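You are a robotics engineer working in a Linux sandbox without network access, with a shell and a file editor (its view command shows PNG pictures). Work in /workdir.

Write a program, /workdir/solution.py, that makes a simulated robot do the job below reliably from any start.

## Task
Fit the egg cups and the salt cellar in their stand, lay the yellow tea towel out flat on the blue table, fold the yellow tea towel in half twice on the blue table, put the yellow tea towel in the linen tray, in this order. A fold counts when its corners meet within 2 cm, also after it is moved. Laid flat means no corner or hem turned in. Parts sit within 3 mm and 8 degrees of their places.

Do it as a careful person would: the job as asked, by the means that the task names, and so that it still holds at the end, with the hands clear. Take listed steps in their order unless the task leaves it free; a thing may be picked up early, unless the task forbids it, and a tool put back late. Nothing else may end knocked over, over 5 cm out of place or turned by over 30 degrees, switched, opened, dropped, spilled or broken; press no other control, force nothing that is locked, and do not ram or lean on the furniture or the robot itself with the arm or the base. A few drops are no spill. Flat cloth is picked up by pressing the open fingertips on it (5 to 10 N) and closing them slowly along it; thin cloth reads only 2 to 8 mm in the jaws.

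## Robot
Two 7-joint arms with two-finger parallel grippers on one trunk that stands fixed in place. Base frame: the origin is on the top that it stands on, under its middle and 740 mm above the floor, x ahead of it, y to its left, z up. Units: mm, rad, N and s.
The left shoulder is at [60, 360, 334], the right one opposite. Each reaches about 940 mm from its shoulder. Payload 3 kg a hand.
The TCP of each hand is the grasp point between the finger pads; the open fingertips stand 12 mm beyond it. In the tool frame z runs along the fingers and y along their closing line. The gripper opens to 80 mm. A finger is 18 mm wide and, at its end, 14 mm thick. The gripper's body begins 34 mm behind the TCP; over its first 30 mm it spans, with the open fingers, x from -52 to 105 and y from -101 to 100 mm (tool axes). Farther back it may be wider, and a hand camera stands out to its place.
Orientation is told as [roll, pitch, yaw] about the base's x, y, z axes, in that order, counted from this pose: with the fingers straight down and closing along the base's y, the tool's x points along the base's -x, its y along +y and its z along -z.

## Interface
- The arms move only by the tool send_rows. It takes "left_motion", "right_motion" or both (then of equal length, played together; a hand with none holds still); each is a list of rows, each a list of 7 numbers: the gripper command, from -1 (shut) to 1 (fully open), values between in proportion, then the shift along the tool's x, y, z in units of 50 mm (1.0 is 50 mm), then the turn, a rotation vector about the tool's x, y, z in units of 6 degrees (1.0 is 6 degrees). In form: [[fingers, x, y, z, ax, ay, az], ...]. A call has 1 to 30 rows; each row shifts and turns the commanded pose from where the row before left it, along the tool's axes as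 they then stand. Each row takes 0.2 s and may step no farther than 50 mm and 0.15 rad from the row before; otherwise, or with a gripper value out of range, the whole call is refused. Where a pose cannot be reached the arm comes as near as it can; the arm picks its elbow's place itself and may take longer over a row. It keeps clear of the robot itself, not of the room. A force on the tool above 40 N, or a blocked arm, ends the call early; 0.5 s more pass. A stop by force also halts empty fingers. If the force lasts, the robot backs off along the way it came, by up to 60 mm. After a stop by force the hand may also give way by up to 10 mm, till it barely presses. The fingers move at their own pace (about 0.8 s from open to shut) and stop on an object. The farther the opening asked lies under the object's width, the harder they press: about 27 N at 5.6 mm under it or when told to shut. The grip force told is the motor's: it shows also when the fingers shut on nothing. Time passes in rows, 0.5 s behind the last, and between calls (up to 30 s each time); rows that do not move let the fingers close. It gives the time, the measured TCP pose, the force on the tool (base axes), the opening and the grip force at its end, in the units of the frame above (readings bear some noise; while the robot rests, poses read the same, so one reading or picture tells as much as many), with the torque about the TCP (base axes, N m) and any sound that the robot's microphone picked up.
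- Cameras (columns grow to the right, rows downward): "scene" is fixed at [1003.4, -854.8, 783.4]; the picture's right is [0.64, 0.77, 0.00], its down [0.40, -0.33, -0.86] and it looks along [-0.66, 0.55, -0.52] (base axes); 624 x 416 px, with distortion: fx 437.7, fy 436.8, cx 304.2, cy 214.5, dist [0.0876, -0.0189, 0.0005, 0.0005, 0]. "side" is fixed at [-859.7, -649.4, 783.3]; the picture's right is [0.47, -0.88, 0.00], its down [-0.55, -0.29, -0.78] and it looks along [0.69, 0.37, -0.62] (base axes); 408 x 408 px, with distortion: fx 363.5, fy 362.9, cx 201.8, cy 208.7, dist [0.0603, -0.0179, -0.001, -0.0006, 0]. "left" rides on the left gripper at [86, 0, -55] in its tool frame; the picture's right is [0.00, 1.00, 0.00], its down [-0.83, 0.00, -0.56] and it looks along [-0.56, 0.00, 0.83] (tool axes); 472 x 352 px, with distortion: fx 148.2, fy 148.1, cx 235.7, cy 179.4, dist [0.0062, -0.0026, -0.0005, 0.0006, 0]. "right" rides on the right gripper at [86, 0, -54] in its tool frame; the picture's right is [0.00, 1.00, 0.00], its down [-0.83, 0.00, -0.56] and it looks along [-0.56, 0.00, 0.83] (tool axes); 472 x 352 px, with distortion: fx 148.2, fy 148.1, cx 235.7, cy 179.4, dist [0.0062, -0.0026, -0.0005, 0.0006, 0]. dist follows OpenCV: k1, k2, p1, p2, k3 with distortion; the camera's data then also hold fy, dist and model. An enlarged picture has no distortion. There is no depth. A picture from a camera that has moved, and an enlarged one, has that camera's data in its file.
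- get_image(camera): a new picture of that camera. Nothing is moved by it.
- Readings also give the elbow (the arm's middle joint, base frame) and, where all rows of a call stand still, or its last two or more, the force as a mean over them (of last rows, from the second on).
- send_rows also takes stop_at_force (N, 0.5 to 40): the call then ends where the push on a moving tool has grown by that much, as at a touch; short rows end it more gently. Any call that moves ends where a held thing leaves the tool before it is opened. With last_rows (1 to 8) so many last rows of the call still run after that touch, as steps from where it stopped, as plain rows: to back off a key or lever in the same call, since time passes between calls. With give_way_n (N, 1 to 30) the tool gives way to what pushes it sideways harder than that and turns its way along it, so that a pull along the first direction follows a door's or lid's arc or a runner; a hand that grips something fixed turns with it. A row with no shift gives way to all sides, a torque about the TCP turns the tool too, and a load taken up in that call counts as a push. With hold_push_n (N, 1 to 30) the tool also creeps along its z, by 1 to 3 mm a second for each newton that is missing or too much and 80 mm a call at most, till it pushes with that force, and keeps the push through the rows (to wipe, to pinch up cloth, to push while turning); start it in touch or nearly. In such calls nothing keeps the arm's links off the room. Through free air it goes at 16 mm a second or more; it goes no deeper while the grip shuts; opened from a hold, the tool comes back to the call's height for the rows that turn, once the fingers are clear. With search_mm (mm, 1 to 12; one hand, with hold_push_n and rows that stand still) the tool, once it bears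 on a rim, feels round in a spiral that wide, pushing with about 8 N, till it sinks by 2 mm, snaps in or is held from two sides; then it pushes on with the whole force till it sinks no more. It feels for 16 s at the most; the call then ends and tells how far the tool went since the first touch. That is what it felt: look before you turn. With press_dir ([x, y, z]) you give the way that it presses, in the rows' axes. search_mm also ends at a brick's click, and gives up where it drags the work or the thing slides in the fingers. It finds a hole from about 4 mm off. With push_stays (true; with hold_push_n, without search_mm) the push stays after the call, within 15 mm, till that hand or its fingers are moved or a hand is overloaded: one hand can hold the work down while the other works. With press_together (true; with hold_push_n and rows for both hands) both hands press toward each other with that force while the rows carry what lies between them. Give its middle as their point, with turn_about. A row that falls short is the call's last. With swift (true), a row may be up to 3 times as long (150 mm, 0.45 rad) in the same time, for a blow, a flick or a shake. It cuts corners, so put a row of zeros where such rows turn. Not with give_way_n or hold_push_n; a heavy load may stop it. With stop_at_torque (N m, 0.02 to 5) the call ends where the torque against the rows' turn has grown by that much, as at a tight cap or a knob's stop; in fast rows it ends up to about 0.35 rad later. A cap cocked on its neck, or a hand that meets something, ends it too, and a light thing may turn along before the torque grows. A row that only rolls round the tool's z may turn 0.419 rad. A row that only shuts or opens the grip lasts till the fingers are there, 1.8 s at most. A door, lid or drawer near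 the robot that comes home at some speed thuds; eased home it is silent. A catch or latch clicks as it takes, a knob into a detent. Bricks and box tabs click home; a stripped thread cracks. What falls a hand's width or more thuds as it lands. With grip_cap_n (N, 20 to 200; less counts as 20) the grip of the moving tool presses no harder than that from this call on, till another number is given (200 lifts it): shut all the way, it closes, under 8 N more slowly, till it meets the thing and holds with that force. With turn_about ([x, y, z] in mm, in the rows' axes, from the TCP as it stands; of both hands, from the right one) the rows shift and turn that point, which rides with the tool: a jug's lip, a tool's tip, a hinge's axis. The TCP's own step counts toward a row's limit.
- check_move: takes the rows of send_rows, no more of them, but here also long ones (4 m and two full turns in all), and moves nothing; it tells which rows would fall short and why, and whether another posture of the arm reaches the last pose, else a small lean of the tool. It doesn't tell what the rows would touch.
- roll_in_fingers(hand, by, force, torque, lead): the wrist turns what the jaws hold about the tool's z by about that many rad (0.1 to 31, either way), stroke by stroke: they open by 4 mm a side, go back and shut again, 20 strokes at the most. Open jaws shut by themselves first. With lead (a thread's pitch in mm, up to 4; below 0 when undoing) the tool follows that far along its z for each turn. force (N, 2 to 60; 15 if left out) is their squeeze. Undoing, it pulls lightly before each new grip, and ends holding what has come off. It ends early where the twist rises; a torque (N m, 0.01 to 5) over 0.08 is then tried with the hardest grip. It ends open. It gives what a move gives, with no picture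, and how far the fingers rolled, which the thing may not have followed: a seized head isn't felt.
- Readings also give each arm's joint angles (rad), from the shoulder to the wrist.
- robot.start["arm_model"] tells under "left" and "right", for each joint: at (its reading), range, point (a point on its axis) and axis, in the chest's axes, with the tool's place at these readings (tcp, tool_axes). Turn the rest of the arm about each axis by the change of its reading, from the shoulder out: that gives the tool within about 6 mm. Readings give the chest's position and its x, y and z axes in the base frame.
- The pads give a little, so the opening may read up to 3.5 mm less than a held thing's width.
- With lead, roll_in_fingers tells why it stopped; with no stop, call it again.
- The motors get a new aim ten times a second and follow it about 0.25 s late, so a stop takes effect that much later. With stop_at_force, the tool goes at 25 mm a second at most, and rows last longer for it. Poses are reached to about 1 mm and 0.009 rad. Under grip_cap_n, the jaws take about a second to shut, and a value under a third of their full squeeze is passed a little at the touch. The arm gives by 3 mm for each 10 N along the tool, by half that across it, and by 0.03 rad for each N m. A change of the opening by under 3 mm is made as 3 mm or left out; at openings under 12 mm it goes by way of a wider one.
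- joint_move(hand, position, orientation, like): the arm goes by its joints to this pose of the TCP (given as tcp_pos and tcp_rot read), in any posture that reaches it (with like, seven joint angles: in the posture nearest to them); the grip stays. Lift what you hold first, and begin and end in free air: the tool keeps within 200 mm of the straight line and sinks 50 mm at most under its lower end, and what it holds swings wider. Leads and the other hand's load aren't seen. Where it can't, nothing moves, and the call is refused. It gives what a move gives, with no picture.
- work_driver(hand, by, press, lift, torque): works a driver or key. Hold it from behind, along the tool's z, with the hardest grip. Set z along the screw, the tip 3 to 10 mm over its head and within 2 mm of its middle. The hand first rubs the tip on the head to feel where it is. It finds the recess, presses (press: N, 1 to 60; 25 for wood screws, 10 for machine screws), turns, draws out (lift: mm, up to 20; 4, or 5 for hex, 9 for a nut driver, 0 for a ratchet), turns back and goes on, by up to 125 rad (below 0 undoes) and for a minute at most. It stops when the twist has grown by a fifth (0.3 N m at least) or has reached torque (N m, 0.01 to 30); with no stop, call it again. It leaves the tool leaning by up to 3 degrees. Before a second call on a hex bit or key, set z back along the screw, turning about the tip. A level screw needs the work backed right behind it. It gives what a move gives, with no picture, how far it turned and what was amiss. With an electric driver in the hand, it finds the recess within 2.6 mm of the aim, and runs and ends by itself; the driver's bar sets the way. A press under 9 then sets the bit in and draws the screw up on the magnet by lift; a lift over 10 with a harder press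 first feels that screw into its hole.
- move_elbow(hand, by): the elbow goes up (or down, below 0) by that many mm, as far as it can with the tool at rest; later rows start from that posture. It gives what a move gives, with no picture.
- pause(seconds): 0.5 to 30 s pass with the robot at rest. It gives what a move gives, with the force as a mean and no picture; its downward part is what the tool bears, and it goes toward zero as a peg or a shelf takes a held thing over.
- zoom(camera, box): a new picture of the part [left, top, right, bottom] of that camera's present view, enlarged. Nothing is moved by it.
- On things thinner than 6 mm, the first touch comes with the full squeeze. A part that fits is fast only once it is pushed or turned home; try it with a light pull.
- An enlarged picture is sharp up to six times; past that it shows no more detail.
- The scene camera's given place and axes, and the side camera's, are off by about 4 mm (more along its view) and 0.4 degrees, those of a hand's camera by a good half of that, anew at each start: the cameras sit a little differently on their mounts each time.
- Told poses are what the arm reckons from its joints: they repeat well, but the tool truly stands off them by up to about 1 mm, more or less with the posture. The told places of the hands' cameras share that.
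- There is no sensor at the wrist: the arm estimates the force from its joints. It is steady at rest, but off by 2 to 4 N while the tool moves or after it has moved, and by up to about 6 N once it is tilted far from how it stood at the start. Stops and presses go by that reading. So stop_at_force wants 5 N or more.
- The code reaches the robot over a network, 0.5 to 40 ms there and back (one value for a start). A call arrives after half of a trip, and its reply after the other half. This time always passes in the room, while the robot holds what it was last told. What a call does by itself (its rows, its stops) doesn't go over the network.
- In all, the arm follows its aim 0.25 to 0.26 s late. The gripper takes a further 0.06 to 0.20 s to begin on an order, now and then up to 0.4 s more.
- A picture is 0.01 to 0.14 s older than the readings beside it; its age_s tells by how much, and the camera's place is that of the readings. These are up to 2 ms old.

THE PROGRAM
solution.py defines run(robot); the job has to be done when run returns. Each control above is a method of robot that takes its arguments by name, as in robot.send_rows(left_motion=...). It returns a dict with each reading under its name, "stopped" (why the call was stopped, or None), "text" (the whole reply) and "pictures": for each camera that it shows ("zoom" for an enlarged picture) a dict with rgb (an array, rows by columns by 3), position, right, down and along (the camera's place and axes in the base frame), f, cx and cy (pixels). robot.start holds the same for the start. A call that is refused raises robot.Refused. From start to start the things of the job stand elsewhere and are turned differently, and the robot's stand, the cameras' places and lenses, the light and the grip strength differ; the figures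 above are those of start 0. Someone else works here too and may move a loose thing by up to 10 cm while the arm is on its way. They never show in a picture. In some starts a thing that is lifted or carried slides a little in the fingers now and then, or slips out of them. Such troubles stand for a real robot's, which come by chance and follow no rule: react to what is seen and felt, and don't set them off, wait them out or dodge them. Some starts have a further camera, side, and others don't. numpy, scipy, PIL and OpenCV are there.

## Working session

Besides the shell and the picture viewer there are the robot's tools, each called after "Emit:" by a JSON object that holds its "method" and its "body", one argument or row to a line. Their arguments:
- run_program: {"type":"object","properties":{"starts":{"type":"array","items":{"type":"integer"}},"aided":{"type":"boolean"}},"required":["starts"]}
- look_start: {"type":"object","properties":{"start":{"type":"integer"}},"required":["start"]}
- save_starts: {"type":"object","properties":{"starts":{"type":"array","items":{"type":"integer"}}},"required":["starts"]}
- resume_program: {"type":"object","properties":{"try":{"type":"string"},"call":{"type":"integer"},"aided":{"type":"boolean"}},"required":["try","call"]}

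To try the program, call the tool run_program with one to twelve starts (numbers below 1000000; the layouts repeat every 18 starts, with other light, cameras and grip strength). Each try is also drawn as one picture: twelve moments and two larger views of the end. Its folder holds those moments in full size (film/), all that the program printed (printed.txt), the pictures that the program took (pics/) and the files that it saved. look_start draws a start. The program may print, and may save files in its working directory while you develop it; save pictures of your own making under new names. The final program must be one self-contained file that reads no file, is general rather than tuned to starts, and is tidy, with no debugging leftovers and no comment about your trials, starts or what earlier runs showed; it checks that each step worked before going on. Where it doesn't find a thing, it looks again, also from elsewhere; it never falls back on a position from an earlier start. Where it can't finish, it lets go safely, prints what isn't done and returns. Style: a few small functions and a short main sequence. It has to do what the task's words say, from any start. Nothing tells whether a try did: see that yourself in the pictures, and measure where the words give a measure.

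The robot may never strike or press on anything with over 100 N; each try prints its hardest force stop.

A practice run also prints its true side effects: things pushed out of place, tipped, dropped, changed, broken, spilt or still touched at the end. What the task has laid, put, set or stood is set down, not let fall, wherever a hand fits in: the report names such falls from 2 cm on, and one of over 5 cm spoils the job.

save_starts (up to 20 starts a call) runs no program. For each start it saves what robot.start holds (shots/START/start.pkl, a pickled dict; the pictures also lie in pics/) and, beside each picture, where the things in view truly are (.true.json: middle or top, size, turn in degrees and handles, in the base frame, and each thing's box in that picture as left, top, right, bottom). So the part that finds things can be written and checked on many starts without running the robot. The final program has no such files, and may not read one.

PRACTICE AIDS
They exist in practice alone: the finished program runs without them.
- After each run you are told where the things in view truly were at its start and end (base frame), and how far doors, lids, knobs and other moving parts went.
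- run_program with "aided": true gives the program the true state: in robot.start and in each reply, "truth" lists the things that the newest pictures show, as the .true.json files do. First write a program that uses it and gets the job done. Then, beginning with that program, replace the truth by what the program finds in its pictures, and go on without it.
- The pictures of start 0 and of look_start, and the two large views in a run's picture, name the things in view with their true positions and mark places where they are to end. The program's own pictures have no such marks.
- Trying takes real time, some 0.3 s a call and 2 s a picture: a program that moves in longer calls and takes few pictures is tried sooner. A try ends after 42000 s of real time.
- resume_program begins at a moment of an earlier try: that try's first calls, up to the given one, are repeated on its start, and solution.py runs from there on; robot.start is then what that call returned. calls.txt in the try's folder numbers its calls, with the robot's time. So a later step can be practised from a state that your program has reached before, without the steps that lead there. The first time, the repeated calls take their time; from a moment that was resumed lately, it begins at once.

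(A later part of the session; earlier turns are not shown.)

```bash
cd /workdir/dev; cat parts/a_motion.py parts/g_main.py
```

```text
import contextlib
import dataclasses
import itertools

import cv2
import numpy as np
from scipy import ndimage, optimize
from scipy.spatial.transform import Rotation

HANDS = ("left", "right")
OTHER = {"left": "right", "right": "left"}
SHOULDER = {"left": np.array([60.0, 360.0, 334.0]), "right": np.array([60.0, -360.0, 334.0])}
SIDE = {"left": 1.0, "right": -1.0}
DOWN = np.diag([-1.0, 1.0, -1.0])
UP = np.array([0.0, 0.0, 1.0])
QUARTERS = np.array([(-1, 1), (1, 1), (1, -1), (-1, -1)], float)
RANDOM = np.random.default_rng(0)


class Trouble(Exception):
    """A step did not work."""


# ---------------------------------------------------------------- geometry

def unit(v):
    v = np.asarray(v, float)
    return v / np.maximum(np.linalg.norm(v, axis=-1, keepdims=True), 1e-9)


def length(v):
    return np.linalg.norm(v, axis=-1)


def heading(angle):
    return np.stack([np.cos(angle), np.sin(angle)], -1)


def angle_of(v):
    return np.arctan2(v[..., 1], v[..., 0])


def across(v):
    """The vector turned a quarter turn to the left."""
    return np.stack([-v[..., 1], v[..., 0]], -1)


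def lifted(xy, z=0.0):
    xy = np.asarray(xy, float)
    return np.concatenate([xy, np.broadcast_to(np.asarray(z, float)[..., None], xy[..., :1].shape)], -1)


def turned(v, angle):
    return np.asarray(v, float) @ np.array([heading(angle), across(heading(angle))])


def lattice(low, high, step):
    return np.dstack(np.meshgrid(*[np.arange(a, b, step) for a, b in zip(low, high)], indexing="ij"))


def wrap(angle, near=0.0, period=2 * np.pi):
    return (angle - near + period / 2) % period + near - period / 2


def pose(xy, z, yaw, lean=(0.0, 0.0)):
    """A hand's pose: the TCP, the heading of its camera, and the way its fingers lean (rad)."""
    return np.array([xy[0], xy[1], z, yaw, lean[0], lean[1]], float)


def shifted(p, dx=0.0, dy=0.0, dz=0.0):
    return p + np.array([dx, dy, dz, 0.0, 0.0, 0.0])


def axes_of(p):
    """The tool's axes, as columns, of one pose or of several."""
    _, _, _, yaw, lean_x, lean_y = np.reshape(p, (-1, 6)).T
    turn = Rotation.from_rotvec(np.c_[lean_y, -lean_x, 0 * yaw]) * Rotation.from_rotvec(yaw[:, None] * UP)
    return (turn.as_matrix() @ DOWN).reshape(*np.shape(p)[:-1], 3, 3)


def bearing(hand, xy):
    """The direction of a point as seen from an arm's foot."""
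    return wrap(angle_of(np.asarray(xy)[..., :2] - SHOULDER[hand][:2]), -0.7)


def wrist_yaw(hand, xy, yaw):
    """The yaw, give or take whole turns, that lies within the wrist's range at that point."""
    return wrap(yaw, bearing(hand, xy) - 0.785 * SIDE[hand])


# ---------------------------------------------------------------- the robot

class Rig:
    """The robot, with the poses and openings that its hands were last told."""

    def __init__(self, robot):
        self.robot = robot
        self.state = robot.start
        self.aim = {h: self.measured(h, bearing(h, self.state[h + "_tcp_pos"]) - 0.785 * SIDE[h]) for h in HANDS}
        self.opening = {h: min(self.width(h), 80.0) if self.width(h) > 15 else 0.0 for h in HANDS}
        self.camera_error = {h: np.zeros(2) for h in HANDS}
        self.last_posture = {}

    def call(self, name, **arguments):
        try:
            reply = getattr(self.robot, name)(**arguments)
        except self.robot.Refused as refusal:
            raise Trouble(f"{name} was refused: {refusal}") from refusal
        if "left_tcp_pos" in reply:
            self.state = reply
        return reply

    def measured(self, hand, near=None):
        axes = Rotation.from_euler("xyz", self.state[hand + "_tcp_rot"]).as_matrix() @ DOWN
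        lean = unit(axes[:2, 2]) * np.arctan2(length(axes[:2, 2]), -axes[2, 2])
        twist = axes_of(pose((0, 0), 0, 0, lean)).T @ axes
        yaw = wrap(np.arctan2(twist[0, 1], twist[0, 0]), self.aim[hand][3] if near is None else near)
        return np.array([*self.state[hand + "_tcp_pos"], yaw, *lean])

    def width(self, hand):
        return self.state[hand + "_width"]

    def force(self, hand):
        return np.array(self.state[hand + "_wrist_force"])

    def holds(self, hand, force=1.0):
        return self.opening[hand] == 0 and self.width(hand) > 1.2 and self.state[hand + "_grip_force"] > force

    def track(self, paths, step, turn=0.14):
        """The poses, one for each row, by which the hands go through their paths in step with each other."""
        track = {h: [self.aim[h]] for h in paths}
        for goals in zip(*paths.values()):
            legs = {h: g - track[h][-1] for h, g in zip(paths, goals)}
            count = max(max(length(d[:3]) / step, length(d[3:]) / turn) for d in legs.values())
            shares = np.linspace(0, 1, max(1, int(np.ceil(count - 1e-6))) + 1)[1:, None]
            for h, d in legs.items():
                track[h] += list(track[h][-1] + shares * d)
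        return {h: np.array(poses[1:]) for h, poses in track.items()}

    def rows(self, track):
        rows = {}
        for h, poses in track.items():
            poses = np.vstack([self.aim[h], poses])
            axes = axes_of(poses)
            back = axes[:-1].transpose(0, 2, 1)
            shifts = (back @ np.diff(poses[:, :3], axis=0)[..., None])[..., 0] / 50
            turns = Rotation.from_matrix(back @ axes[1:]).as_rotvec() / np.radians(6)
            rows[h + "_motion"] = np.c_[np.full(len(shifts), self.opening[h] / 40 - 1), shifts, turns].tolist()
        return rows

    def misses(self, track):
        """How far the hands are from each row of a track."""
        return np.max([length(poses[:, :3] - self.state[h + "_tcp_pos"]) for h, poses in track.items()], axis=0)

    def move(self, paths, step=48.0, **options):
        """Takes each hand through its list of poses. Tells why it stopped early, else None."""
        track = self.track(paths, step)
        for first in range(0, len(self.misses(track)), 30):
            part = {h: poses[first:first + 30] for h, poses in track.items()}
            reply = self.call("send_rows", **self.rows(part), **options)
            allowed = 2.5 if any("short" in key or "reach" in key for key in reply) else 9.0
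            why = reply["stopped"] or ("a row fell short" if self.misses(part)[-1] > allowed else None)
            for h, poses in part.items():
                self.aim[h] = self.measured(h, (self.aim[h][3] + poses[-1, 3]) / 2) if why else poses[-1]
            if why:
                return why
        return None

    def go(self, paths, step=48.0):
        """Like move, but sees to it that the hands arrive."""
        track = self.track(paths, step)
        for _ in range(5):
            why = self.move(track, step)
            rising = all(poses[-1, 2] > self.aim[h][2] + 5 for h, poses in track.items())
            if why and "short" not in why and "left the tool" not in why and not ("force" in why and rising):
                raise Trouble(why)
            misses = self.misses(track)
            if misses[-1] < 4:
                return
            self.aim.update({h: self.measured(h) for h in track})
            track = {h: poses[min(misses.argmin() + 1, len(poses) - 1):] for h, poses in track.items()}
        raise Trouble("a hand cannot get to its place")

    def shift(self, hands, dx=0.0, dy=0.0, dz=0.0, step=48.0):
        self.go({h: [shifted(self.aim[h], dx, dy, dz)] for h in hands}, step)

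    def rise(self, hands, dz, step=14.0):
        """Lifts hands off what they pressed on; that may take more than one try."""
        goals = {h: [shifted(self.aim[h], dz=dz)] for h in hands}
        if self.move(goals, step) and self.move(goals, step):
            self.go(goals, step)

    def press(self, hands, depth=2.3):
        """Lowers hands in small steps, till the arms give by that much; each millimetre is about 2 N."""
        def given(h):
            return self.measured(h)[2] - self.aim[h][2]

        wanted = {h: depth * (1 - length(self.aim[h][4:]) / 2) + np.clip(given(h), -1.0, 0.8) for h in hands}
        most = {h: self.force(h)[2] + 2.4 * depth for h in hands}
        for _ in range(12):
            steps = {h: np.clip(wanted[h] - given(h), 0, 1.5 - length(self.aim[h][4:])) * (self.force(h)[2] < most[h]) for h in hands}
            if max(steps.values()) < 0.4 or self.move({h: [shifted(self.aim[h], dz=-d)] for h, d in steps.items()}, 0.4):
                return

    def raise_elbows(self, hands=HANDS):
        """Brings back up the elbows that have swung out to a side."""
        for h in hands:
            elbow = (self.state[h + "_elbow"] - SHOULDER[h])[:2]
            if abs(across(heading(bearing(h, self.aim[h]))) @ elbow) > 35:
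                self.call("move_elbow", hand=h, by=200)

    def jaws(self, openings, drift=None):
        """Takes the fingers through lists of openings; the hands drift by so much for each millimetre of these."""
        rows = {h: [] for h in openings}
        for h, widths in openings.items():
            for width in widths:
                shift = drift[h] * (width - self.opening[h]) if drift else np.zeros(3)
                rows[h].append([float(width) / 40 - 1, *(shift @ axes_of(self.aim[h]) / 50).tolist(), 0, 0, 0])
                self.opening[h], self.aim[h] = float(width), shifted(self.aim[h], *shift)
        why = self.call("send_rows", **{h + "_motion": r for h, r in rows.items()})["stopped"]
        if why:
            self.aim.update({h: self.measured(h) for h in rows})
            self.opening.update({h: min(self.width(h), 80.0) for h in rows if self.state[h + "_grip_force"] < 2})
        return why

    def can(self, paths):
        try:
            return "short" not in self.call("check_move", **self.rows(self.track(paths, 400.0, 1.2)))["text"]
        except Trouble:
            return False

    def grip(self, hands, opening):
        return self.jaws({h: [opening] for h in hands})


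# ---------------------------------------------------------------- the job

ROUNDS = 14


def find_towel(rig, table, attempt):
    """The towel on the blue table, fetched there if need be, and the way in which to look for a corner of it."""
    try:
        patch = survey(rig, table)
        if patch.area > 12000:
            folded = min(patch.misfit(TWICE_FOLDED), patch.misfit(ONCE_FOLDED)) < 30
            return patch, (1.0, 1.0) if folded else heading(2.4 * attempt - 1.6)
    except Trouble:
        pass
    rest(rig, table, "left")
    fetch_towel(rig, table)
    return survey(rig, table), (1.0, 0.25)


def drop_towel(rig, table):
    """Puts down what the hands hold of the towel, in the middle of the table, and lifts them."""
    held = [h for h in HANDS if rig.holds(h)]
    for h in set(HANDS) - set(held):
        with contextlib.suppress(Trouble):
            rig.grip([h], 40.0)
            rig.rise([h], max(0.0, 160 - rig.aim[h][2]), 24.0)
            if held:
                rest(rig, table, h)
    if held:
        with contextlib.suppress(Trouble):
            lift(rig, table, held, 300)
            for x, z in ((200.0, 330), (90.0, 120)):
                pair = table.pair(np.array([x, MIDDLE]), min(hold(rig, table)[1], 300) if len(held) > 1 else 0, z)
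                rig.go({h: [pair[h]] for h in held}, 36.0)
        with contextlib.suppress(Trouble):
            let_go(rig, table, held)
        rig.grip(held, 40.0)


def put_towel_away(rig, table):
    """Lays the towel out, folds it twice and puts it in the tray; if anything goes wrong, it begins again."""
    for attempt in range(ROUNDS):
        try:
            if attempt:
                empty_tray(rig, table)
            slide_tray(rig, table, TRAY_ASIDE)
            patch = fold_once(rig, table, flatten(rig, table, *find_towel(rig, table, attempt)))
            draw_to_edge(rig, table, fold_again(rig, table, patch))
            load_tray(rig, table)
            return check_folds(check_tray(rig, table))
        except (Trouble, ValueError, IndexError) as trouble:
            print("Beginning again with the towel, because", trouble)
            drop_towel(rig, table)
    raise Trouble("the towel is not folded and in the tray")


def run(robot):
    rig = Rig(robot)
    table = find_table(rig)
    try:
        fill_stand(rig, table)
        see_tray(rig, table)
        home = np.r_[table.tray]
        try:
            put_towel_away(rig, table)
        finally:
            slide_tray(rig, table, (160.0, 280.0, home[2]), home)
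        check_tray(rig, table)
    except Trouble as trouble:
        print("The job is not done:", trouble)
        drop_towel(rig, table)
```

```bash
cd /workdir/dev; sed -n 300,395p parts/f2_towel.py
```

```text
    out, radius = heading(bearing(hand, rig.aim[hand])), length(rig.aim[hand][:2] - SHOULDER[hand][:2])
    lift(rig, table, [hand], 200)
    rig.go({hand: [pose(SHOULDER[hand][:2] + out * r, z, rig.aim[hand][3], out * lean)
                   for r, z, lean in ((max(340, radius - 60), 480, 0.1), (400, 740, 0.5))]})
    if not rig.holds(hand):
        return False
    rig.raise_elbows([hand])
    swing(rig, hand, table.pose(hand, (FRONT + 45, -70), 700, 1.2, True), 440, 750)
    rig.go({hand: [table.pose(hand, xy, z, 1.2, z > 100) for xy, z in
                   (((FRONT + 55, 120), 450), ((FRONT + 50, 150), 330), ((60, 50), 300), ((25, 40), 130))]}, step=42.0)
    check_hold(rig, [hand])
    return True


def stretch_diagonal(rig, table, slack_span):
    """Lifts the towel by the two ends that the hands hold, and tells how far apart these are."""
    lift(rig, table, HANDS, 120)
    follow(rig, [table.pair(np.array([190.0, MIDDLE]), slack_span, 370)])
    rig.raise_elbows()
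    return stretch(rig, table, 580)


def lay_flaps(rig, table, span):
    """Lays the towel down as it hangs between two ends, drawing it in over the front edge to spread its flaps."""
    lay(rig, table, span - 12, [(FRONT + 45, 370), (FRONT + 45, 175), (FRONT - 15, 150), (120, 75), (65, 60)], MIDDLE - 10)
    rig.raise_elbows()


def find_tail(rig, table):
    """The end of the towel that trails from the left hand, or None if it hangs too short for the right one."""
    with contextlib.suppress(Trouble):
        tail = survey(rig, table, ["right"], 235.0)
        if tail.points[:, 1].min() < 215:
            return tail
    return None


def hold_corners(rig, table, patch, way):
    """Gets opposite corners into the hands and lays the towel down from them. Hanging, its lowest point is a corner."""
    for attempt in range(5):
        if patch.farthest(way, 22.0)[1] < -20:
            rest(rig, table, "right")
        else:
            rig.go({"right": [table.pose("right", (230, -260), 330, np.pi / 2, True)]})
        take_tip(rig, table, "left", way, 0.0, patch)
        lift(rig, table, ["left"], 150)
        rig.go({"left": [table.pose("left", xy, z, -1.0, True) for xy, z in (((200, 60), 480), ((230, -40), 670))]})
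        rig.raise_elbows(["left"])
        rig.go({"left": [table.pose("left", xy, z, -1.0, True) for xy, z in (((235, -50), 610), ((130, 350), 340))]}, 40.0)
        check_hold(rig, ["left"])
        tail = find_tail(rig, table)
        if tail is None:
            rest(rig, table, "right")
            rig.go({"left": [table.pose("left", xy, z, -1.0, True) for xy, z in (((200, -40), 340), ((200, 230), 110))]}, 40.0)
            let_go(rig, table, ["left"])
            patch, way = survey(rig, table), (0.25, -1.0)
            continue
        take_tip(rig, table, "right", (0.25, -1.0), 235.0, tail)
        span = stretch_diagonal(rig, table, 320)
        lay_flaps(rig, table, span)
        if span > 550:
            return
        let_go(rig, table)
        patch, way = survey(rig, table), (1.0, 0.3 - 0.6 * (attempt % 2))
    raise Trouble("two corners of the towel cannot be got")


def upper_flap(rig, table):
    """The hand on whose side the upper of the two flaps lies: its checks run on where the two overlap."""
    patch = towel_in(fixed_views(rig, square(table.at((220, MIDDLE)), 230, 0)), table)
    tips = {h: patch.farthest(FLAP_WAYS[h], 22.0) for h in HANDS}
    overlap = patch.checks((tips["left"] + tips["right"]) / 2 - [130, 0])
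    return min(HANDS, key=lambda h: abs(patch.checks(tips[h] - [48, -14 * SIDE[h]]) - overlap))


def lay_out_by_flap(rig, table, hand):
    """One hand gives up its end of the diagonal for the flap on its side. The two then hold a long edge."""
    let_go(rig, table, [hand])
    take_tip(rig, table, hand, FLAP_WAYS[hand], MIDDLE, toward=table.of(rig.aim[OTHER[hand]]))
    check_hold(rig)
    lay_out(rig, table, True)


def lay_out(rig, table, inward):
    """Lets the towel hang from the long edge between the hands, and lays it down by drawing it along."""
    lift(rig, table, HANDS, 90)
    for z in (230, 390)[int(hold(rig, table)[0][0] > 190):]:
        follow(rig, [table.pair(np.array([200.0, MIDDLE]), min(hold(rig, table)[1], 430), z)])
        straighten(rig, table)
    span = stretch(rig, table, 496) - 14
    if span < 405:
        raise Trouble("the hands do not hold the long edge of the towel")
    if inward:
        lay(rig, table, span, [(FRONT + 50, 390), (FRONT + 50, 190), (FRONT - 15, 165), (85, 60), (40, 30), (25, 22)])
    else:
        lay(rig, table, span, [(0, 390), (-20, 355), (30, 318), (292, 50), (320, 22)])
```

```bash
cd /workdir/dev; cat parts/e3_fit.py
```

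```text
# ---------------------------------------------------------------- fitting the parts in their stand

PITCHES = np.array([0.0, 0.2, -0.2, 0.4, -0.4, 0.6, -0.6, 0.8, -0.8, -1.0])
FITTING_PITCHES = 4
NEAREST_HOLE = 160.0
SURVEYS = 16
LYING_GRIP = 43.0
# For taking a part that lies: whether the hand's camera looks toward its top (1) or its foot (-1), and the hand's pitch.
LYING_TAKES = list(itertools.product((1, -1), (0.4, 0.25, 0.0, -0.4, -0.8)))


class Reach:
    """A way for a hand to come down on a point: its pose there, its posture above, and what that costs."""

    def __init__(self, hand, low, joints, cost, anew):
        self.hand, self.low, self.joints, self.cost, self.anew = hand, low, joints, cost, anew

    def approach(self, rig, table):
        """Brings the hand above the point, with another heading if the first will not do. Tells whether it could."""
        rest(rig, table, OTHER[self.hand])
        for _ in range(3):
            if travel(rig, table, self.hand, self.joints):
                self.low[3] = wrap(self.low[3], rig.aim[self.hand][3])
                if rig.can({self.hand: [self.low]}):
                    return True
            self.shun(table)
            other = self.anew()
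            if other.cost > self.cost + 45:
                break
            self.low, self.joints = other.low, other.joints
        return False

    def shun(self, table):
        table.shunned[self.hand] = table.shunned[self.hand][-7:] + [self.joints]


def backed(low):
    """A pose above another, from which the fingers point at it."""
    return shifted(low, dz=80.0) - np.concatenate([85 * axes_of(low)[..., :2, 2], 0 * low[..., 2:]], -1)


def straight(low):
    return [shifted(low, dz=80.0), low, backed(low)]


def slanting(low):
    return [backed(low), low]


def sideways(low):
    return [low + np.pad(80 * across(heading(low[:, 3])), ((0, 0), (0, 4))), low]


def fan(xy, z, pitches):
    return np.array([[pitched(xy, z, yaw, pitch) for yaw in YAWS] for pitch in pitches])


def reaches(rig, table, hand, rows, things, path=straight, margin=24.0):
    """For each row of poses, the best way for a hand to come to one of them by that kind of path."""
    low = rows.reshape(-1, 6)
    space = Space(table, hand, rest_posture(table, OTHER[hand]), things)
    joints, costs = space.best_postures(np.stack(path(low), 1), margin)
    costs += np.nan_to_num(abs(joints[:, 6] - joints_of(rig, hand)[6]) + joints[:, 0] ** 4 / 2) + 15 * length(low[:, 4:])
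    best = costs.reshape(len(rows), -1).argmin(1) + np.arange(len(rows)) * rows.shape[1]
    return [Reach(hand, low[k].copy(), joints[k], costs[k], lambda row=row: reaches(rig, table, hand, row[None], things, path, margin)[0])
            for k, row in zip(best, rows)]


def come_to(rig, table, rows, things, path=straight):
    """Brings whichever hand is fittest to the beginning of a reach, and tells that; or None."""
    options = sorted((r for hand in HANDS for r in reaches(rig, table, hand, rows, things, path)), key=lambda r: r.cost)
    return next((r for r in options if r.cost < 160 and r.approach(rig, table)), None)


def free_spot(table, setting, part):
    """A bare place on the table that both hands reach with ease."""
    grid = lattice((100, -200), (320, 200), 10.0).reshape(-1, 2)
    others = [p.xy for p in setting.others(part)] + [*holes_of(setting.stand, CUP)]
    room = np.minimum(length(grid[:, None] - table.of(others)).min(1), 30 - inside(grid, *table.tray, TRAY_HALF))
    return table.at(grid[np.argmin(length(grid - [200, -50]) + 5 * np.maximum(0, 130 - room))])


def standing_moves(rig, table, setting, part, hole):
    """Ways to take a part and bring it to a hole or, if that is too awkward, to a free spot; each with its cost."""
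    kind, things, spot = part.kind, setting.things(part), free_spot(table, setting, part)
    for hand in HANDS:
        idle = 8 * (length(joints_of(rig, hand) - rest_posture(table, hand)) < 0.2)
        takes = reaches(rig, table, hand, fan(part.xy, part.floor + kind.grip, PITCHES), things, slanting)
        if hole is not None:
            puts = reaches(rig, table, hand, fan(hole, HOLE_FLOOR + kind.grip, PITCHES[:FITTING_PITCHES]), things)
            yield from ((take.cost + put.cost + idle, take, put, True) for take, put in zip(takes, puts))
        if length(spot - part.xy) > 40:
            puts = reaches(rig, table, hand, fan(spot, kind.grip, PITCHES), things)
            yield from ((take.cost + put.cost + idle + 40, take, put, False) for take, put in zip(takes, puts))


def slab(centre, angle, half, top):
    """Balls that cover the top of a low, rectangular thing."""
    return lifted(lifted(centre + turned(lattice(12 - half, half, 27.0).reshape(-1, 2), angle), top - 18), 19.0)


def fallen_moves(rig, table, setting, part):
    """Ways to take a part that lies and to stand it on a free spot or, if that is too awkward, to lay it there."""
    (*xy, z), (turn, rise), spot = part.along(LYING_GRIP), part.lie[3:], free_spot(table, setting, part)
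    things = setting.things(part) + [slab(*setting.stand, STAND.half, STAND_TOP),
                                     slab(table.at(table.tray[0]), table.tray[1] + table.angle, TRAY_HALF, 30.0)]
    rows = np.array([[pitched(xy, max(z, 17.0), turn + np.pi * (side < 0), pitch)] for side, pitch in LYING_TAKES])
    for hand in HANDS:
        takes = reaches(rig, table, hand, rows, things, slanting, 10.0)
        for final_rise, height, detour in ((1.47, LYING_GRIP, 0), (part.kind.lying_rise, 22.0, 60)):
            pitches = [pitch + side * (final_rise - rise) for side, pitch in LYING_TAKES]
            puts = reaches(rig, table, hand, fan(spot, height, pitches), things, straight, 10.0)
            yield from ((take.cost + put.cost + detour, take, put, False) for take, put in zip(takes, puts))


def look_closely(rig, hand, part, reach):
    """Where a part stands, if it is still within that reach of where it was seen."""
    view = look(rig, hand, square(part.xy, reach + 45, 30))
    found = part.kind.find([view], lattice(part.xy - reach, part.xy + reach, 0.6), part.floor)
    if not found:
        raise Trouble(f"{part.kind.name} is no longer where it was")
    return found[0]


def take_part(rig, part, reach):
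    hand, low, high = reach.hand, reach.low, rig.aim[reach.hand]
    if part.lie is None:
        low[:2] = part.xy = look_closely(rig, hand, part, 28.0)
    rig.opening[hand] = part.kind.opening
    rig.go({hand: [shifted(low, *(-45 * axes_of(low)[:, 2]))]}, step=16.0)
    if rig.move({hand: [low]}, stop_at_force=10.0):
        raise Trouble(f"the fingers met something on their way to {part.kind.name}")
    rig.grip([hand], 0.0)
    withdraw(rig, hand, [shifted(low, dz=14), high])
    check_part(rig, hand)


def check_part(rig, hand):
    if rig.width(hand) < 15 or not rig.holds(hand):
        raise Trouble("the part is not in the fingers")


def release_part(rig, hand, kind):
    """Opens the fingers and takes them up along their own line."""
    low = rig.aim[hand] = rig.measured(hand)
    rig.grip([hand], min(rig.width(hand) + 12, kind.opening))
    withdraw(rig, hand, [shifted(low, dz=24), backed(low)])


def set_down(rig, hand, kind, low):
    """Lowers a part till it stands on whatever is under it."""
    rig.move({hand: [shifted(low, dz=14)]}, step=24.0, stop_at_force=12.0)
    rig.move({hand: [shifted(low, dz=-6)]}, step=3.0, stop_at_force=6.0)
    release_part(rig, hand, kind)


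def refit_stand(rig, hand, setting):
    view = look(rig, hand, square(setting.stand[0], 90, STAND_TOP))
    centre, angle, plain = STAND.fit([view], *setting.stand)
    if plain < 0.25 or length(centre - setting.stand[0]) > 18:
        raise Trouble("the stand is no longer where it was")
    setting.stand = centre, angle
    return view


def seat_part(rig, setting, kind, reach):
    """Brings the foot of the part over its hole, by seeing the two together, and lowers it in."""
    hand, low, hang = reach.hand, reach.low, kind.grip
    view = refit_stand(rig, hand, setting)
    hole = round_edge(view, nearest(holes_of(setting.stand, kind), low[:2]), 6.0, STAND_TOP, kind.hole, 2.2, [-1.0, 0.0, 0.0])
    tcp = rig.measured(hand)
    offset = round_edge(look(rig, hand, square(tcp[:2], 30, tcp[2] - hang)), tcp[:2], 8.0, tcp[2] - hang, kind.foot, 1.3) - tcp[:2]
    for attempt in range(4):
        rig.go({hand: [np.r_[hole - offset, STAND_TOP + hang + 10, low[3:]]]}, step=20.0)
        check_part(rig, hand)
        hole = round_edge(look(rig, hand, square(hole, 30, STAND_TOP)), hole, 3.0, STAND_TOP, kind.hole, 1.2, [-1.0, 0.0, 0.0])
        aim = np.r_[hole - offset + 1.2 * (attempt > 0) * heading(low[3] + 2.1 * attempt), STAND_TOP + hang + 3, low[3:]]
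        rig.go({hand: [aim]}, step=4.0)
        rig.aim[hand] = rig.measured(hand)
        rig.move({hand: [aim, shifted(aim, dz=HOLE_FLOOR - STAND_TOP - 3.5)]}, step=2.0, stop_at_force=6.0)
        sunk = rig.measured(hand)[2] - hang < HOLE_FLOOR + 3
        if sunk:
            break
    release_part(rig, hand, kind)
    refit_stand(rig, hand, setting)
    part = Part(kind, nearest(holes_of(setting.stand, kind), hole), HOLE_FLOOR)
    seen = part.xy if sunk else look_closely(rig, hand, part, 14.0)
    if length(seen - part.xy) < kind.doubt:
        setting.seated.append(part)
    else:
        setting.loose.insert(0, Part(kind, seen, STAND_TOP - 3))


def move_part(rig, table, setting, part, moves):
    """Carries out the best of such moves that has a free way. Tells whether there was one."""
    for cost, take, put, direct in sorted(moves, key=lambda move: move[0])[:14]:
        space = Space(table, take.hand, rest_posture(table, OTHER[take.hand]))
        if cost < 200 and space.way(take.joints, put.joints) and take.approach(rig, table):
            break
    else:
        return False
    hand, kind = take.hand, part.kind
    try:
        take_part(rig, part, take)
        if not put.approach(rig, table):
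            raise Trouble(f"the arm cannot bring {kind.name} to its place")
        check_part(rig, hand)
        if direct:
            setting.loose.remove(part)
            seat_part(rig, setting, kind, put)
            return True
    except Trouble:
        if rig.holds(hand) and take.approach(rig, table):
            set_down(rig, hand, kind, take.low)
        take.shun(table)
        put.shun(table)
        raise
    set_down(rig, hand, kind, put.low)
    part.xy, part.floor = put.low[:2], 0.0
    return True


def pick_up_fallen(rig, table, setting, part):
    """Sees from two places how a part lies, and takes it to a free spot. Tells whether it could."""
    reach = come_to(rig, table, fan(part.xy, 150.0, (0.0, -0.3, -0.6)), setting.things(), sideways)
    if reach:
        views = [look(rig, reach.hand, square(part.xy, 62, 20))]
        rig.go({reach.hand: [reach.low]})
        views.append(look(rig, reach.hand, square(part.xy, 62, 20)))
        part.lie, plain = part.kind.fit_lying(views, part.lie)
        if plain < 0.3:
            return False
    return move_part(rig, table, setting, part, fallen_moves(rig, table, setting, part))


def ease_stand(rig, table, setting):
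    """Draws the stand a little away from an arm's foot, if its holes are too near that for any hand."""
    centre, angle = setting.stand
    foot = nearest(np.array([SHOULDER[h][:2] for h in HANDS]), centre)
    way = unit(centre - foot)
    shift = min(NEAREST_HOLE - length(holes_of(setting.stand, CUP) - foot).min(), 42 - table.eased)
    if shift < 8 or setting.seated:
        return
    for part in setting.loose:
        if inside(part.xy, centre + shift * way, angle, STAND.half) > -(35 if part.kind is CUP else 75):
            move_part(rig, table, setting, part, standing_moves(rig, table, setting, part, None))
    point = centre + 42 * heading(wrap(angle, angle_of(way), np.pi / 2))
    reach = come_to(rig, table, fan(point, STAND_TOP + 13, [0.0]), setting.things())
    if reach:
        hand = reach.hand
        refit_stand(rig, hand, setting)
        rig.opening[hand] = 0.0
        rig.go({hand: [shifted(reach.low, dz=3)]}, step=16.0)
        rig.press([hand], 3.0)
        rig.move({hand: [shifted(rig.aim[hand], *shift * way)]}, step=4.0)
        drawn = (rig.measured(hand) - reach.low)[:2]
        rig.rise([hand], 110, step=24.0)
        rig.grip([hand], CUP.opening)
        setting.stand, table.eased = (centre + drawn, angle), table.eased + length(drawn)
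        refit_stand(rig, hand, setting)


def fit_parts(rig, table, setting):
    """Fits the parts that stand about: the cups first, and beginning with those nearest to the stand."""
    ease_stand(rig, table, setting)
    for _ in range(10):
        parts = sorted(setting.loose, key=lambda p: (-p.floor, p.kind is SALT, length(p.xy - setting.stand[0])))
        if not any(move_part(rig, table, setting, p, standing_moves(rig, table, setting, p, setting.hole_for(p))) for p in parts):
            return


def fill_stand(rig, table):
    """Works on the parts, and looks at them anew, till all of them sit in their stand."""
    seated = []
    for attempt in range(SURVEYS):
        try:
            setting = survey_parts(rig, table, attempt, any(p.kind is SALT for p in seated))
            seated = setting.seated
            if len(seated) == 5:
                table.stand, table.obstacles = setting.stand, np.vstack([table.obstacles, *setting.things()])
                table.shunned = {h: [] for h in HANDS}
                return
            if not any(pick_up_fallen(rig, table, setting, part) for part in setting.fallen):
                fit_parts(rig, table, setting)
        except (Trouble, ValueError, IndexError) as trouble:
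            print("Looking again, because", trouble)
            for hand in HANDS:
                if rig.aim[hand][2] < 120:
                    with contextlib.suppress(Trouble):
                        release_part(rig, hand, CUP)
    raise Trouble("not all the parts sit in their stand")
```

```bash
cd /workdir/dev; cat parts/e2_parts.py
```

```text
# ---------------------------------------------------------------- seeing the cups and the salt cellar

def probe(view, grid, floor, offsets):
    """The colours at points set off from a grid: away from the camera, to its left and up. Also, where all are seen."""
    away = unit(grid - view.position[:2])[..., None, :]
    offsets = np.asarray(offsets, float)
    points = grid[..., None, :] + away * offsets[:, :1] + across(away) * offsets[:, 1:2]
    colour, seen = view.sample(lifted(points, floor + offsets[:, 2]))
    return colour, seen.all(-1)


def rings(radii, z, angles):
    return np.vstack([lifted(radius * heading(angles), z) for radius in radii])


def evenly(scores):
    """The mean of scores, less something for their being uneven."""
    return np.maximum(0, scores.mean(-1) - scores.std(-1) / 2)


def cup_score(view, grid, floor):
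    """How much each point looks like the place of an egg cup: a white rim that is darker within."""
    colour, seen = probe(view, grid, floor, rings((17.5, 21.5, 26), 52, np.arange(12) * np.pi / 6))
    inner, rim, outer = np.split(colour, 3, axis=-2)
    paler = np.tanh(np.minimum(rim[..., 0] - inner[..., 0], length((rim - outer)[..., :2])) / 0.2)
    return np.where(seen, evenly(paler) * (abs(rim[..., 1:].mean(-2)).max(-1) < 0.4), np.nan)


def salt_score(view, grid, floor):
    """How much each point looks like the place of the salt cellar: a barrel, bluer than the table, under a metal cap."""
    barrel = [(-14, 0, 33), (-13, 0, 43), (-12, 0, 51), (-10, 7, 48), (-10, -7, 48), (-11, 8, 38), (-11, -8, 38)]
    beside = [(0, v, z) for v in (-19, 19) for z in (22, 32, 42)]
    foot_and_cap = [(-19, 0, 0), (-16, 9, 0), (-16, -9, 0), (-11, 0, 62), (-9, 6, 61), (-9, -6, 61)]
    colour, seen = probe(view, grid, floor, barrel + beside + foot_and_cap)
    around = colour[..., 7:, 1].reshape(*seen.shape, 4, 3).mean(-1).min(-1, keepdims=True)
    around = np.minimum(around, np.percentile(view.colour[..., 1], 20) + 0.1 + 0.3 * (floor > 0))
    return np.where(seen, np.tanh((around - colour[..., :7, 1]).mean(-1) / 0.3), np.nan)


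def flanks(outline, out):
    """Points that far outside a part's outline: along it from its foot, to the side, and toward the camera."""
    return np.array([(z, side * (radius + out), 0.0) for z, radius in outline for side in (-1, 1)])


def hoop(z, radius):
    """Such points round the side of a part that faces the camera."""
    return np.insert(radius * heading(np.pi / 2 + np.linspace(-0.9, 0.9, 5)), 0, z, axis=1)


def contrast(first, second, enough):
    return np.tanh(length((first - second)[..., :2] * [0.5, 1.0]) / enough)


def warmer(first, second):
    return np.tanh((first - second)[..., 1] / 0.35)


def lying_cup_score(colours):
    """How much the colours at such points look like an egg cup: a white bowl with a blue band, and a foot."""
    outline = ((3, 15.5), (25, 16), (31, 19), (37, 20.5))
    inner = colours(flanks(outline, -4))
    edges = contrast(inner, colours(flanks(outline, 4)), 0.25) * (abs(inner[..., 1]) < 0.5)
    return evenly(edges) * np.maximum(0, warmer(colours(hoop(37, 20.5)), colours(hoop(44.5, 22))).mean(-1))


def lying_salt_score(colours):
    """How much the colours at such points look like the salt cellar: a blue barrel that ends in a grey dome."""
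    outline = ((4, 12.5), (18, 14), (32, 14.5), (52, 11.5))
    inner = colours(flanks(outline, -3.5))
    barrel = evenly(warmer(colours(flanks(outline, 3.5)), inner)) * (inner[..., 1].mean(-1) < -0.35)
    foot = warmer(*[colours([(z, 0, -12), (z, 0, 12)]).max(-2) for z in (-3, 3)])
    neck = warmer(colours(hoop(61, 11)), colours(hoop(53, 11.5))).mean(-1)
    dome = contrast(*[colours(lifted(radius * heading(np.linspace(-1.2, 1.2, 7)) + [59, 0])) for radius in (8, 14)], 0.15)
    return barrel * 0.2 * (1 + foot + neck + 2 * evenly(dome))


def axis_of(lie):
    """The axis of a part that lies. A lie is its middle, the heading from its foot to its top, and the rise of that."""
    return lifted(heading(lie[..., 3]) * np.cos(lie[..., 4:]), np.sin(lie[..., 4]))


@dataclasses.dataclass(eq=False)
class Kind:
    """A kind of part: how it is told and how surely, where it is gripped, its radii, and how it comes to lie."""
    name: str
    score: object
    lying_score: object
    doubt: float
    height: float
    grip: float
    opening: float
    radius: float
    foot: float
    hole: float
    lying_height: float
    lying_rise: float

    def find(self, views, grid, floor):
        """The points of a grid where such a part stands in all the views that show them; the plainest first."""
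        maps = np.array([self.score(view, grid, floor) for view in views])
        found = []
        for view, scores in zip(views, np.nan_to_num(maps)):
            while scores.max() > 0.45:
                near = length(grid - grid.reshape(-1, 2)[scores.argmax()])
                weights = np.maximum(0, scores - 0.85 * scores.max()) * (near < 15)
                xy = (grid * weights[..., None]).sum((0, 1)) / weights.sum()
                support = np.nanmean([scores.max(), *maps[:, near < 12].max(-1)])
                if support > 0.45:
                    found.append((support - length(xy - view.position[:2]) / 3000, xy))
                scores[near < 46] = 0
        return [xy for _, xy in sorted(found, key=lambda sighting: -sighting[0])]

    def rate(self, view, lies):
        """How much a view shows such a part in these lies; NaN where it cannot tell."""
        axis = axis_of(lies)
        side = unit(np.cross(axis, lies[..., :3] - view.position))
        frame = np.stack([axis, side, np.cross(axis, side)], -2)

        def colours(points):
            colour, seen = view.sample(lies[..., None, :3] + (np.array(points) - [self.height / 2, 0, 0]) @ frame)
            return np.where(seen[..., None], colour, np.nan)

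        return self.lying_score(colours)

    def find_lying(self, views, grid, floor):
        """The lies in which such a part shows at points of a grid; the plainest first."""
        middles = lifted(grid, floor + self.lying_height)
        busy = ndimage.morphological_gradient(top_view(views, middles)[0][..., 1], 9) > 0.3
        lies = np.stack([lifted(lifted(middles, turn), self.lying_rise) for turn in YAWS], -2)
        maps = np.zeros((len(views), *lies.shape[:-1]))
        maps[:, busy] = [self.rate(view, lies[busy]) for view in views] if busy.any() else 0
        scores = ndimage.maximum_filter(np.nan_to_num(maps), (1, 3, 3, 1)).sum(0) / np.maximum(np.isfinite(maps).sum(0), 2)
        found = []
        while scores.max() > (0.22 if self is CUP else 0.3):
            found.append(lies.reshape(-1, 5)[scores.argmax()])
            scores[length(grid - found[-1][:2]) < 36] = 0
        return found

    def fit_lying(self, views, guess):
        """The lie, near a guess or its reverse, that fits the views best, and how plainly it shows in them."""
        lies = guess + np.outer((0, np.pi), (0, 0, 0, 1, 0))
        for spread in (1.0, 0.6, 0.4, 0.25, 0.15, 0.08):
            lies = RANDOM.choice(lies, 8000) + RANDOM.normal(size=(8000, 5)) * spread * [10, 10, 6, 0.3, 0.3]
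            scores = np.nan_to_num([self.rate(view, lies) for view in views]).mean(0)
            lies = lies[np.argsort(-scores)[:50]]
        return np.median(lies[np.cos(lies[:, 3] - lies[0, 3]) > 0], axis=0), scores.max()


CUP = Kind("an egg cup", cup_score, lying_cup_score, doubt=4.5, height=52.0, grip=45.0, opening=66.0,
           radius=24.0, foot=16.0, hole=17.5, lying_height=19.0, lying_rise=0.12)
SALT = Kind("the salt cellar", salt_score, lying_salt_score, doubt=7.0, height=70.0, grip=62.0, opening=52.0,
            radius=16.0, foot=12.5, hole=14.0, lying_height=14.0, lying_rise=-0.08)
STAND_TOP, HOLE_FLOOR = 16.0, 8.0
OUTLOOKS = [("right", 0.0), ("right", -0.9), ("right", 1.2), ("left", 0.0), ("left", -1.1), ("right", 0.5), ("right", -0.45)]


def round_edge(view, guess, reach, z, radius, spread, weights=None):
    """The middle of a round edge, told from its side toward the camera: by any change, or by these weights of colour."""
    grid = lattice(guess - reach, guess + reach, reach / 24)
    colour, _ = probe(view, grid, z, rings((radius - 0.5, radius + 0.5), 0, np.pi + np.linspace(-spread, spread, 25)))
    change = np.subtract(*np.split(colour, 2, axis=-2))
    scores = np.tanh((length(change[..., :2]) if weights is None else change @ weights) / 0.15).mean(-1)
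    return grid.reshape(-1, 2)[ndimage.gaussian_filter(scores, 1).argmax()]


def square(xy, reach, z):
    return lifted(xy + QUARTERS * reach, z)


def holes_of(stand, kind):
    centre, angle = stand
    return centre + turned(QUARTERS * 40 if kind is CUP else np.zeros((1, 2)), angle)


def nearest(points, xy):
    return points[np.argmin(length(points - xy))]


class Part:
    """A part that stands on a floor of some height or, with a lie, has fallen over."""

    def __init__(self, kind, xy, floor=0.0, lie=None):
        self.kind, self.xy, self.floor, self.lie = kind, xy, floor, lie

    def along(self, z):
        """The point of its axis that far from its foot."""
        if self.lie is None:
            return lifted(self.xy, self.floor + z)
        return self.lie[:3] + (z - self.kind.height / 2) * axis_of(self.lie)

    def balls(self):
        radius = self.kind.radius
        return np.array([(*self.along(z), radius) for z in (radius, self.kind.height + 3 - radius)])


class Setting:
    """The stand and the parts that sit in it, stand elsewhere or have fallen over, as far as the views show them."""

    def __init__(self, table, views, salt_seated):
        def off_tray(points):
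            return inside(table.of(points), *table.tray, TRAY_HALF) < -20

        def add(candidates, count):
            for part in candidates:
                apart = all(length(part.xy - p.xy) > 35 + 8 * (part.lie is not None and part.kind is p.kind) for p in parts)
                if sum(p.kind is part.kind for p in parts) < count and off_tray(part.xy) and apart:
                    parts.append(part)

        *self.stand, plain = STAND.find(views, lambda g, _: (inside(table.of(g), 0, 0, TABLE_HALF) > 40) & off_tray(g))
        grid = table.at(lattice((-260, -615), (370, 200), 2.0))
        parts = [Part(SALT, self.stand[0], HOLE_FLOOR)] if salt_seated else []
        add(self.standing(CUP, views, grid), 4)
        if len(views) > 2:
            add(self.lying(CUP, views, grid[::2, ::2]), 4)
            add(self.lying(SALT, views, grid[::2, ::2]), 1)
        add(self.standing(SALT, views, grid), 1)
        self.seated = [p for p in parts if p.floor == HOLE_FLOOR]
        self.fallen = [p for p in parts if p.lie is not None]
        self.loose = [p for p in parts if p not in self.seated + self.fallen]
        self.whole = plain > 0.3 and len(parts) == 5

    def on_stand(self, points):
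        return inside(points, *self.stand, STAND.half) > 0

    def standing(self, kind, views, grid):
        for xy in kind.find(views, grid, HOLE_FLOOR * self.on_stand(grid)[..., None]):
            in_hole = length(holes_of(self.stand, kind) - xy).min() < kind.doubt + 4
            yield Part(kind, xy, HOLE_FLOOR + 3 * (kind is SALT) if in_hole else STAND_TOP * self.on_stand(xy))

    def lying(self, kind, views, grid):
        return [Part(kind, lie[:2], lie=lie) for lie in kind.find_lying(views, grid, STAND_TOP * self.on_stand(grid))]

    def others(self, part=None):
        return [p for p in self.seated + self.fallen + self.loose if p is not part]

    def things(self, but=None):
        return [p.balls() for p in self.others(but)]

    def hole_for(self, part):
        """The free hole that is nearest to a part on the stand, else to the right arm's foot; or None."""
        free = [hole for hole in holes_of(self.stand, part.kind) if all(length(hole - p.xy) > 38 for p in self.others(part))]
        return nearest(np.array(free), part.xy if part.floor else SHOULDER["right"][:2]) if free else None


def survey_parts(rig, table, attempt, salt_seated):
    """Looks at the parts from more and more sides, till all are found. Only a close look tells if the salt sits well."""
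    field = [(x, y) for x in (-150 - 50 * bool(attempt), 380) for y in (-600, 150 * bool(attempt))]
    field, views = lifted(table.at(field)), []
    for k in np.roll(range(len(OUTLOOKS)), attempt // 2):
        hand, turn = OUTLOOKS[k]
        foot = table.of(SHOULDER[hand])
        way = angle_of(np.array([100.0, -200.0]) - foot) + turn
        rest(rig, table, OTHER[hand])
        if hover(rig, table, hand, foot + 310 * heading(way), 380, way + np.pi):
            views.append(look(rig, hand, field))
            setting = Setting(table, views, salt_seated)
            if setting.whole and (not attempt or not setting.loose or len(views) > 2):
                return setting
    return Setting(table, views + fixed_views(rig, field), salt_seated)
```

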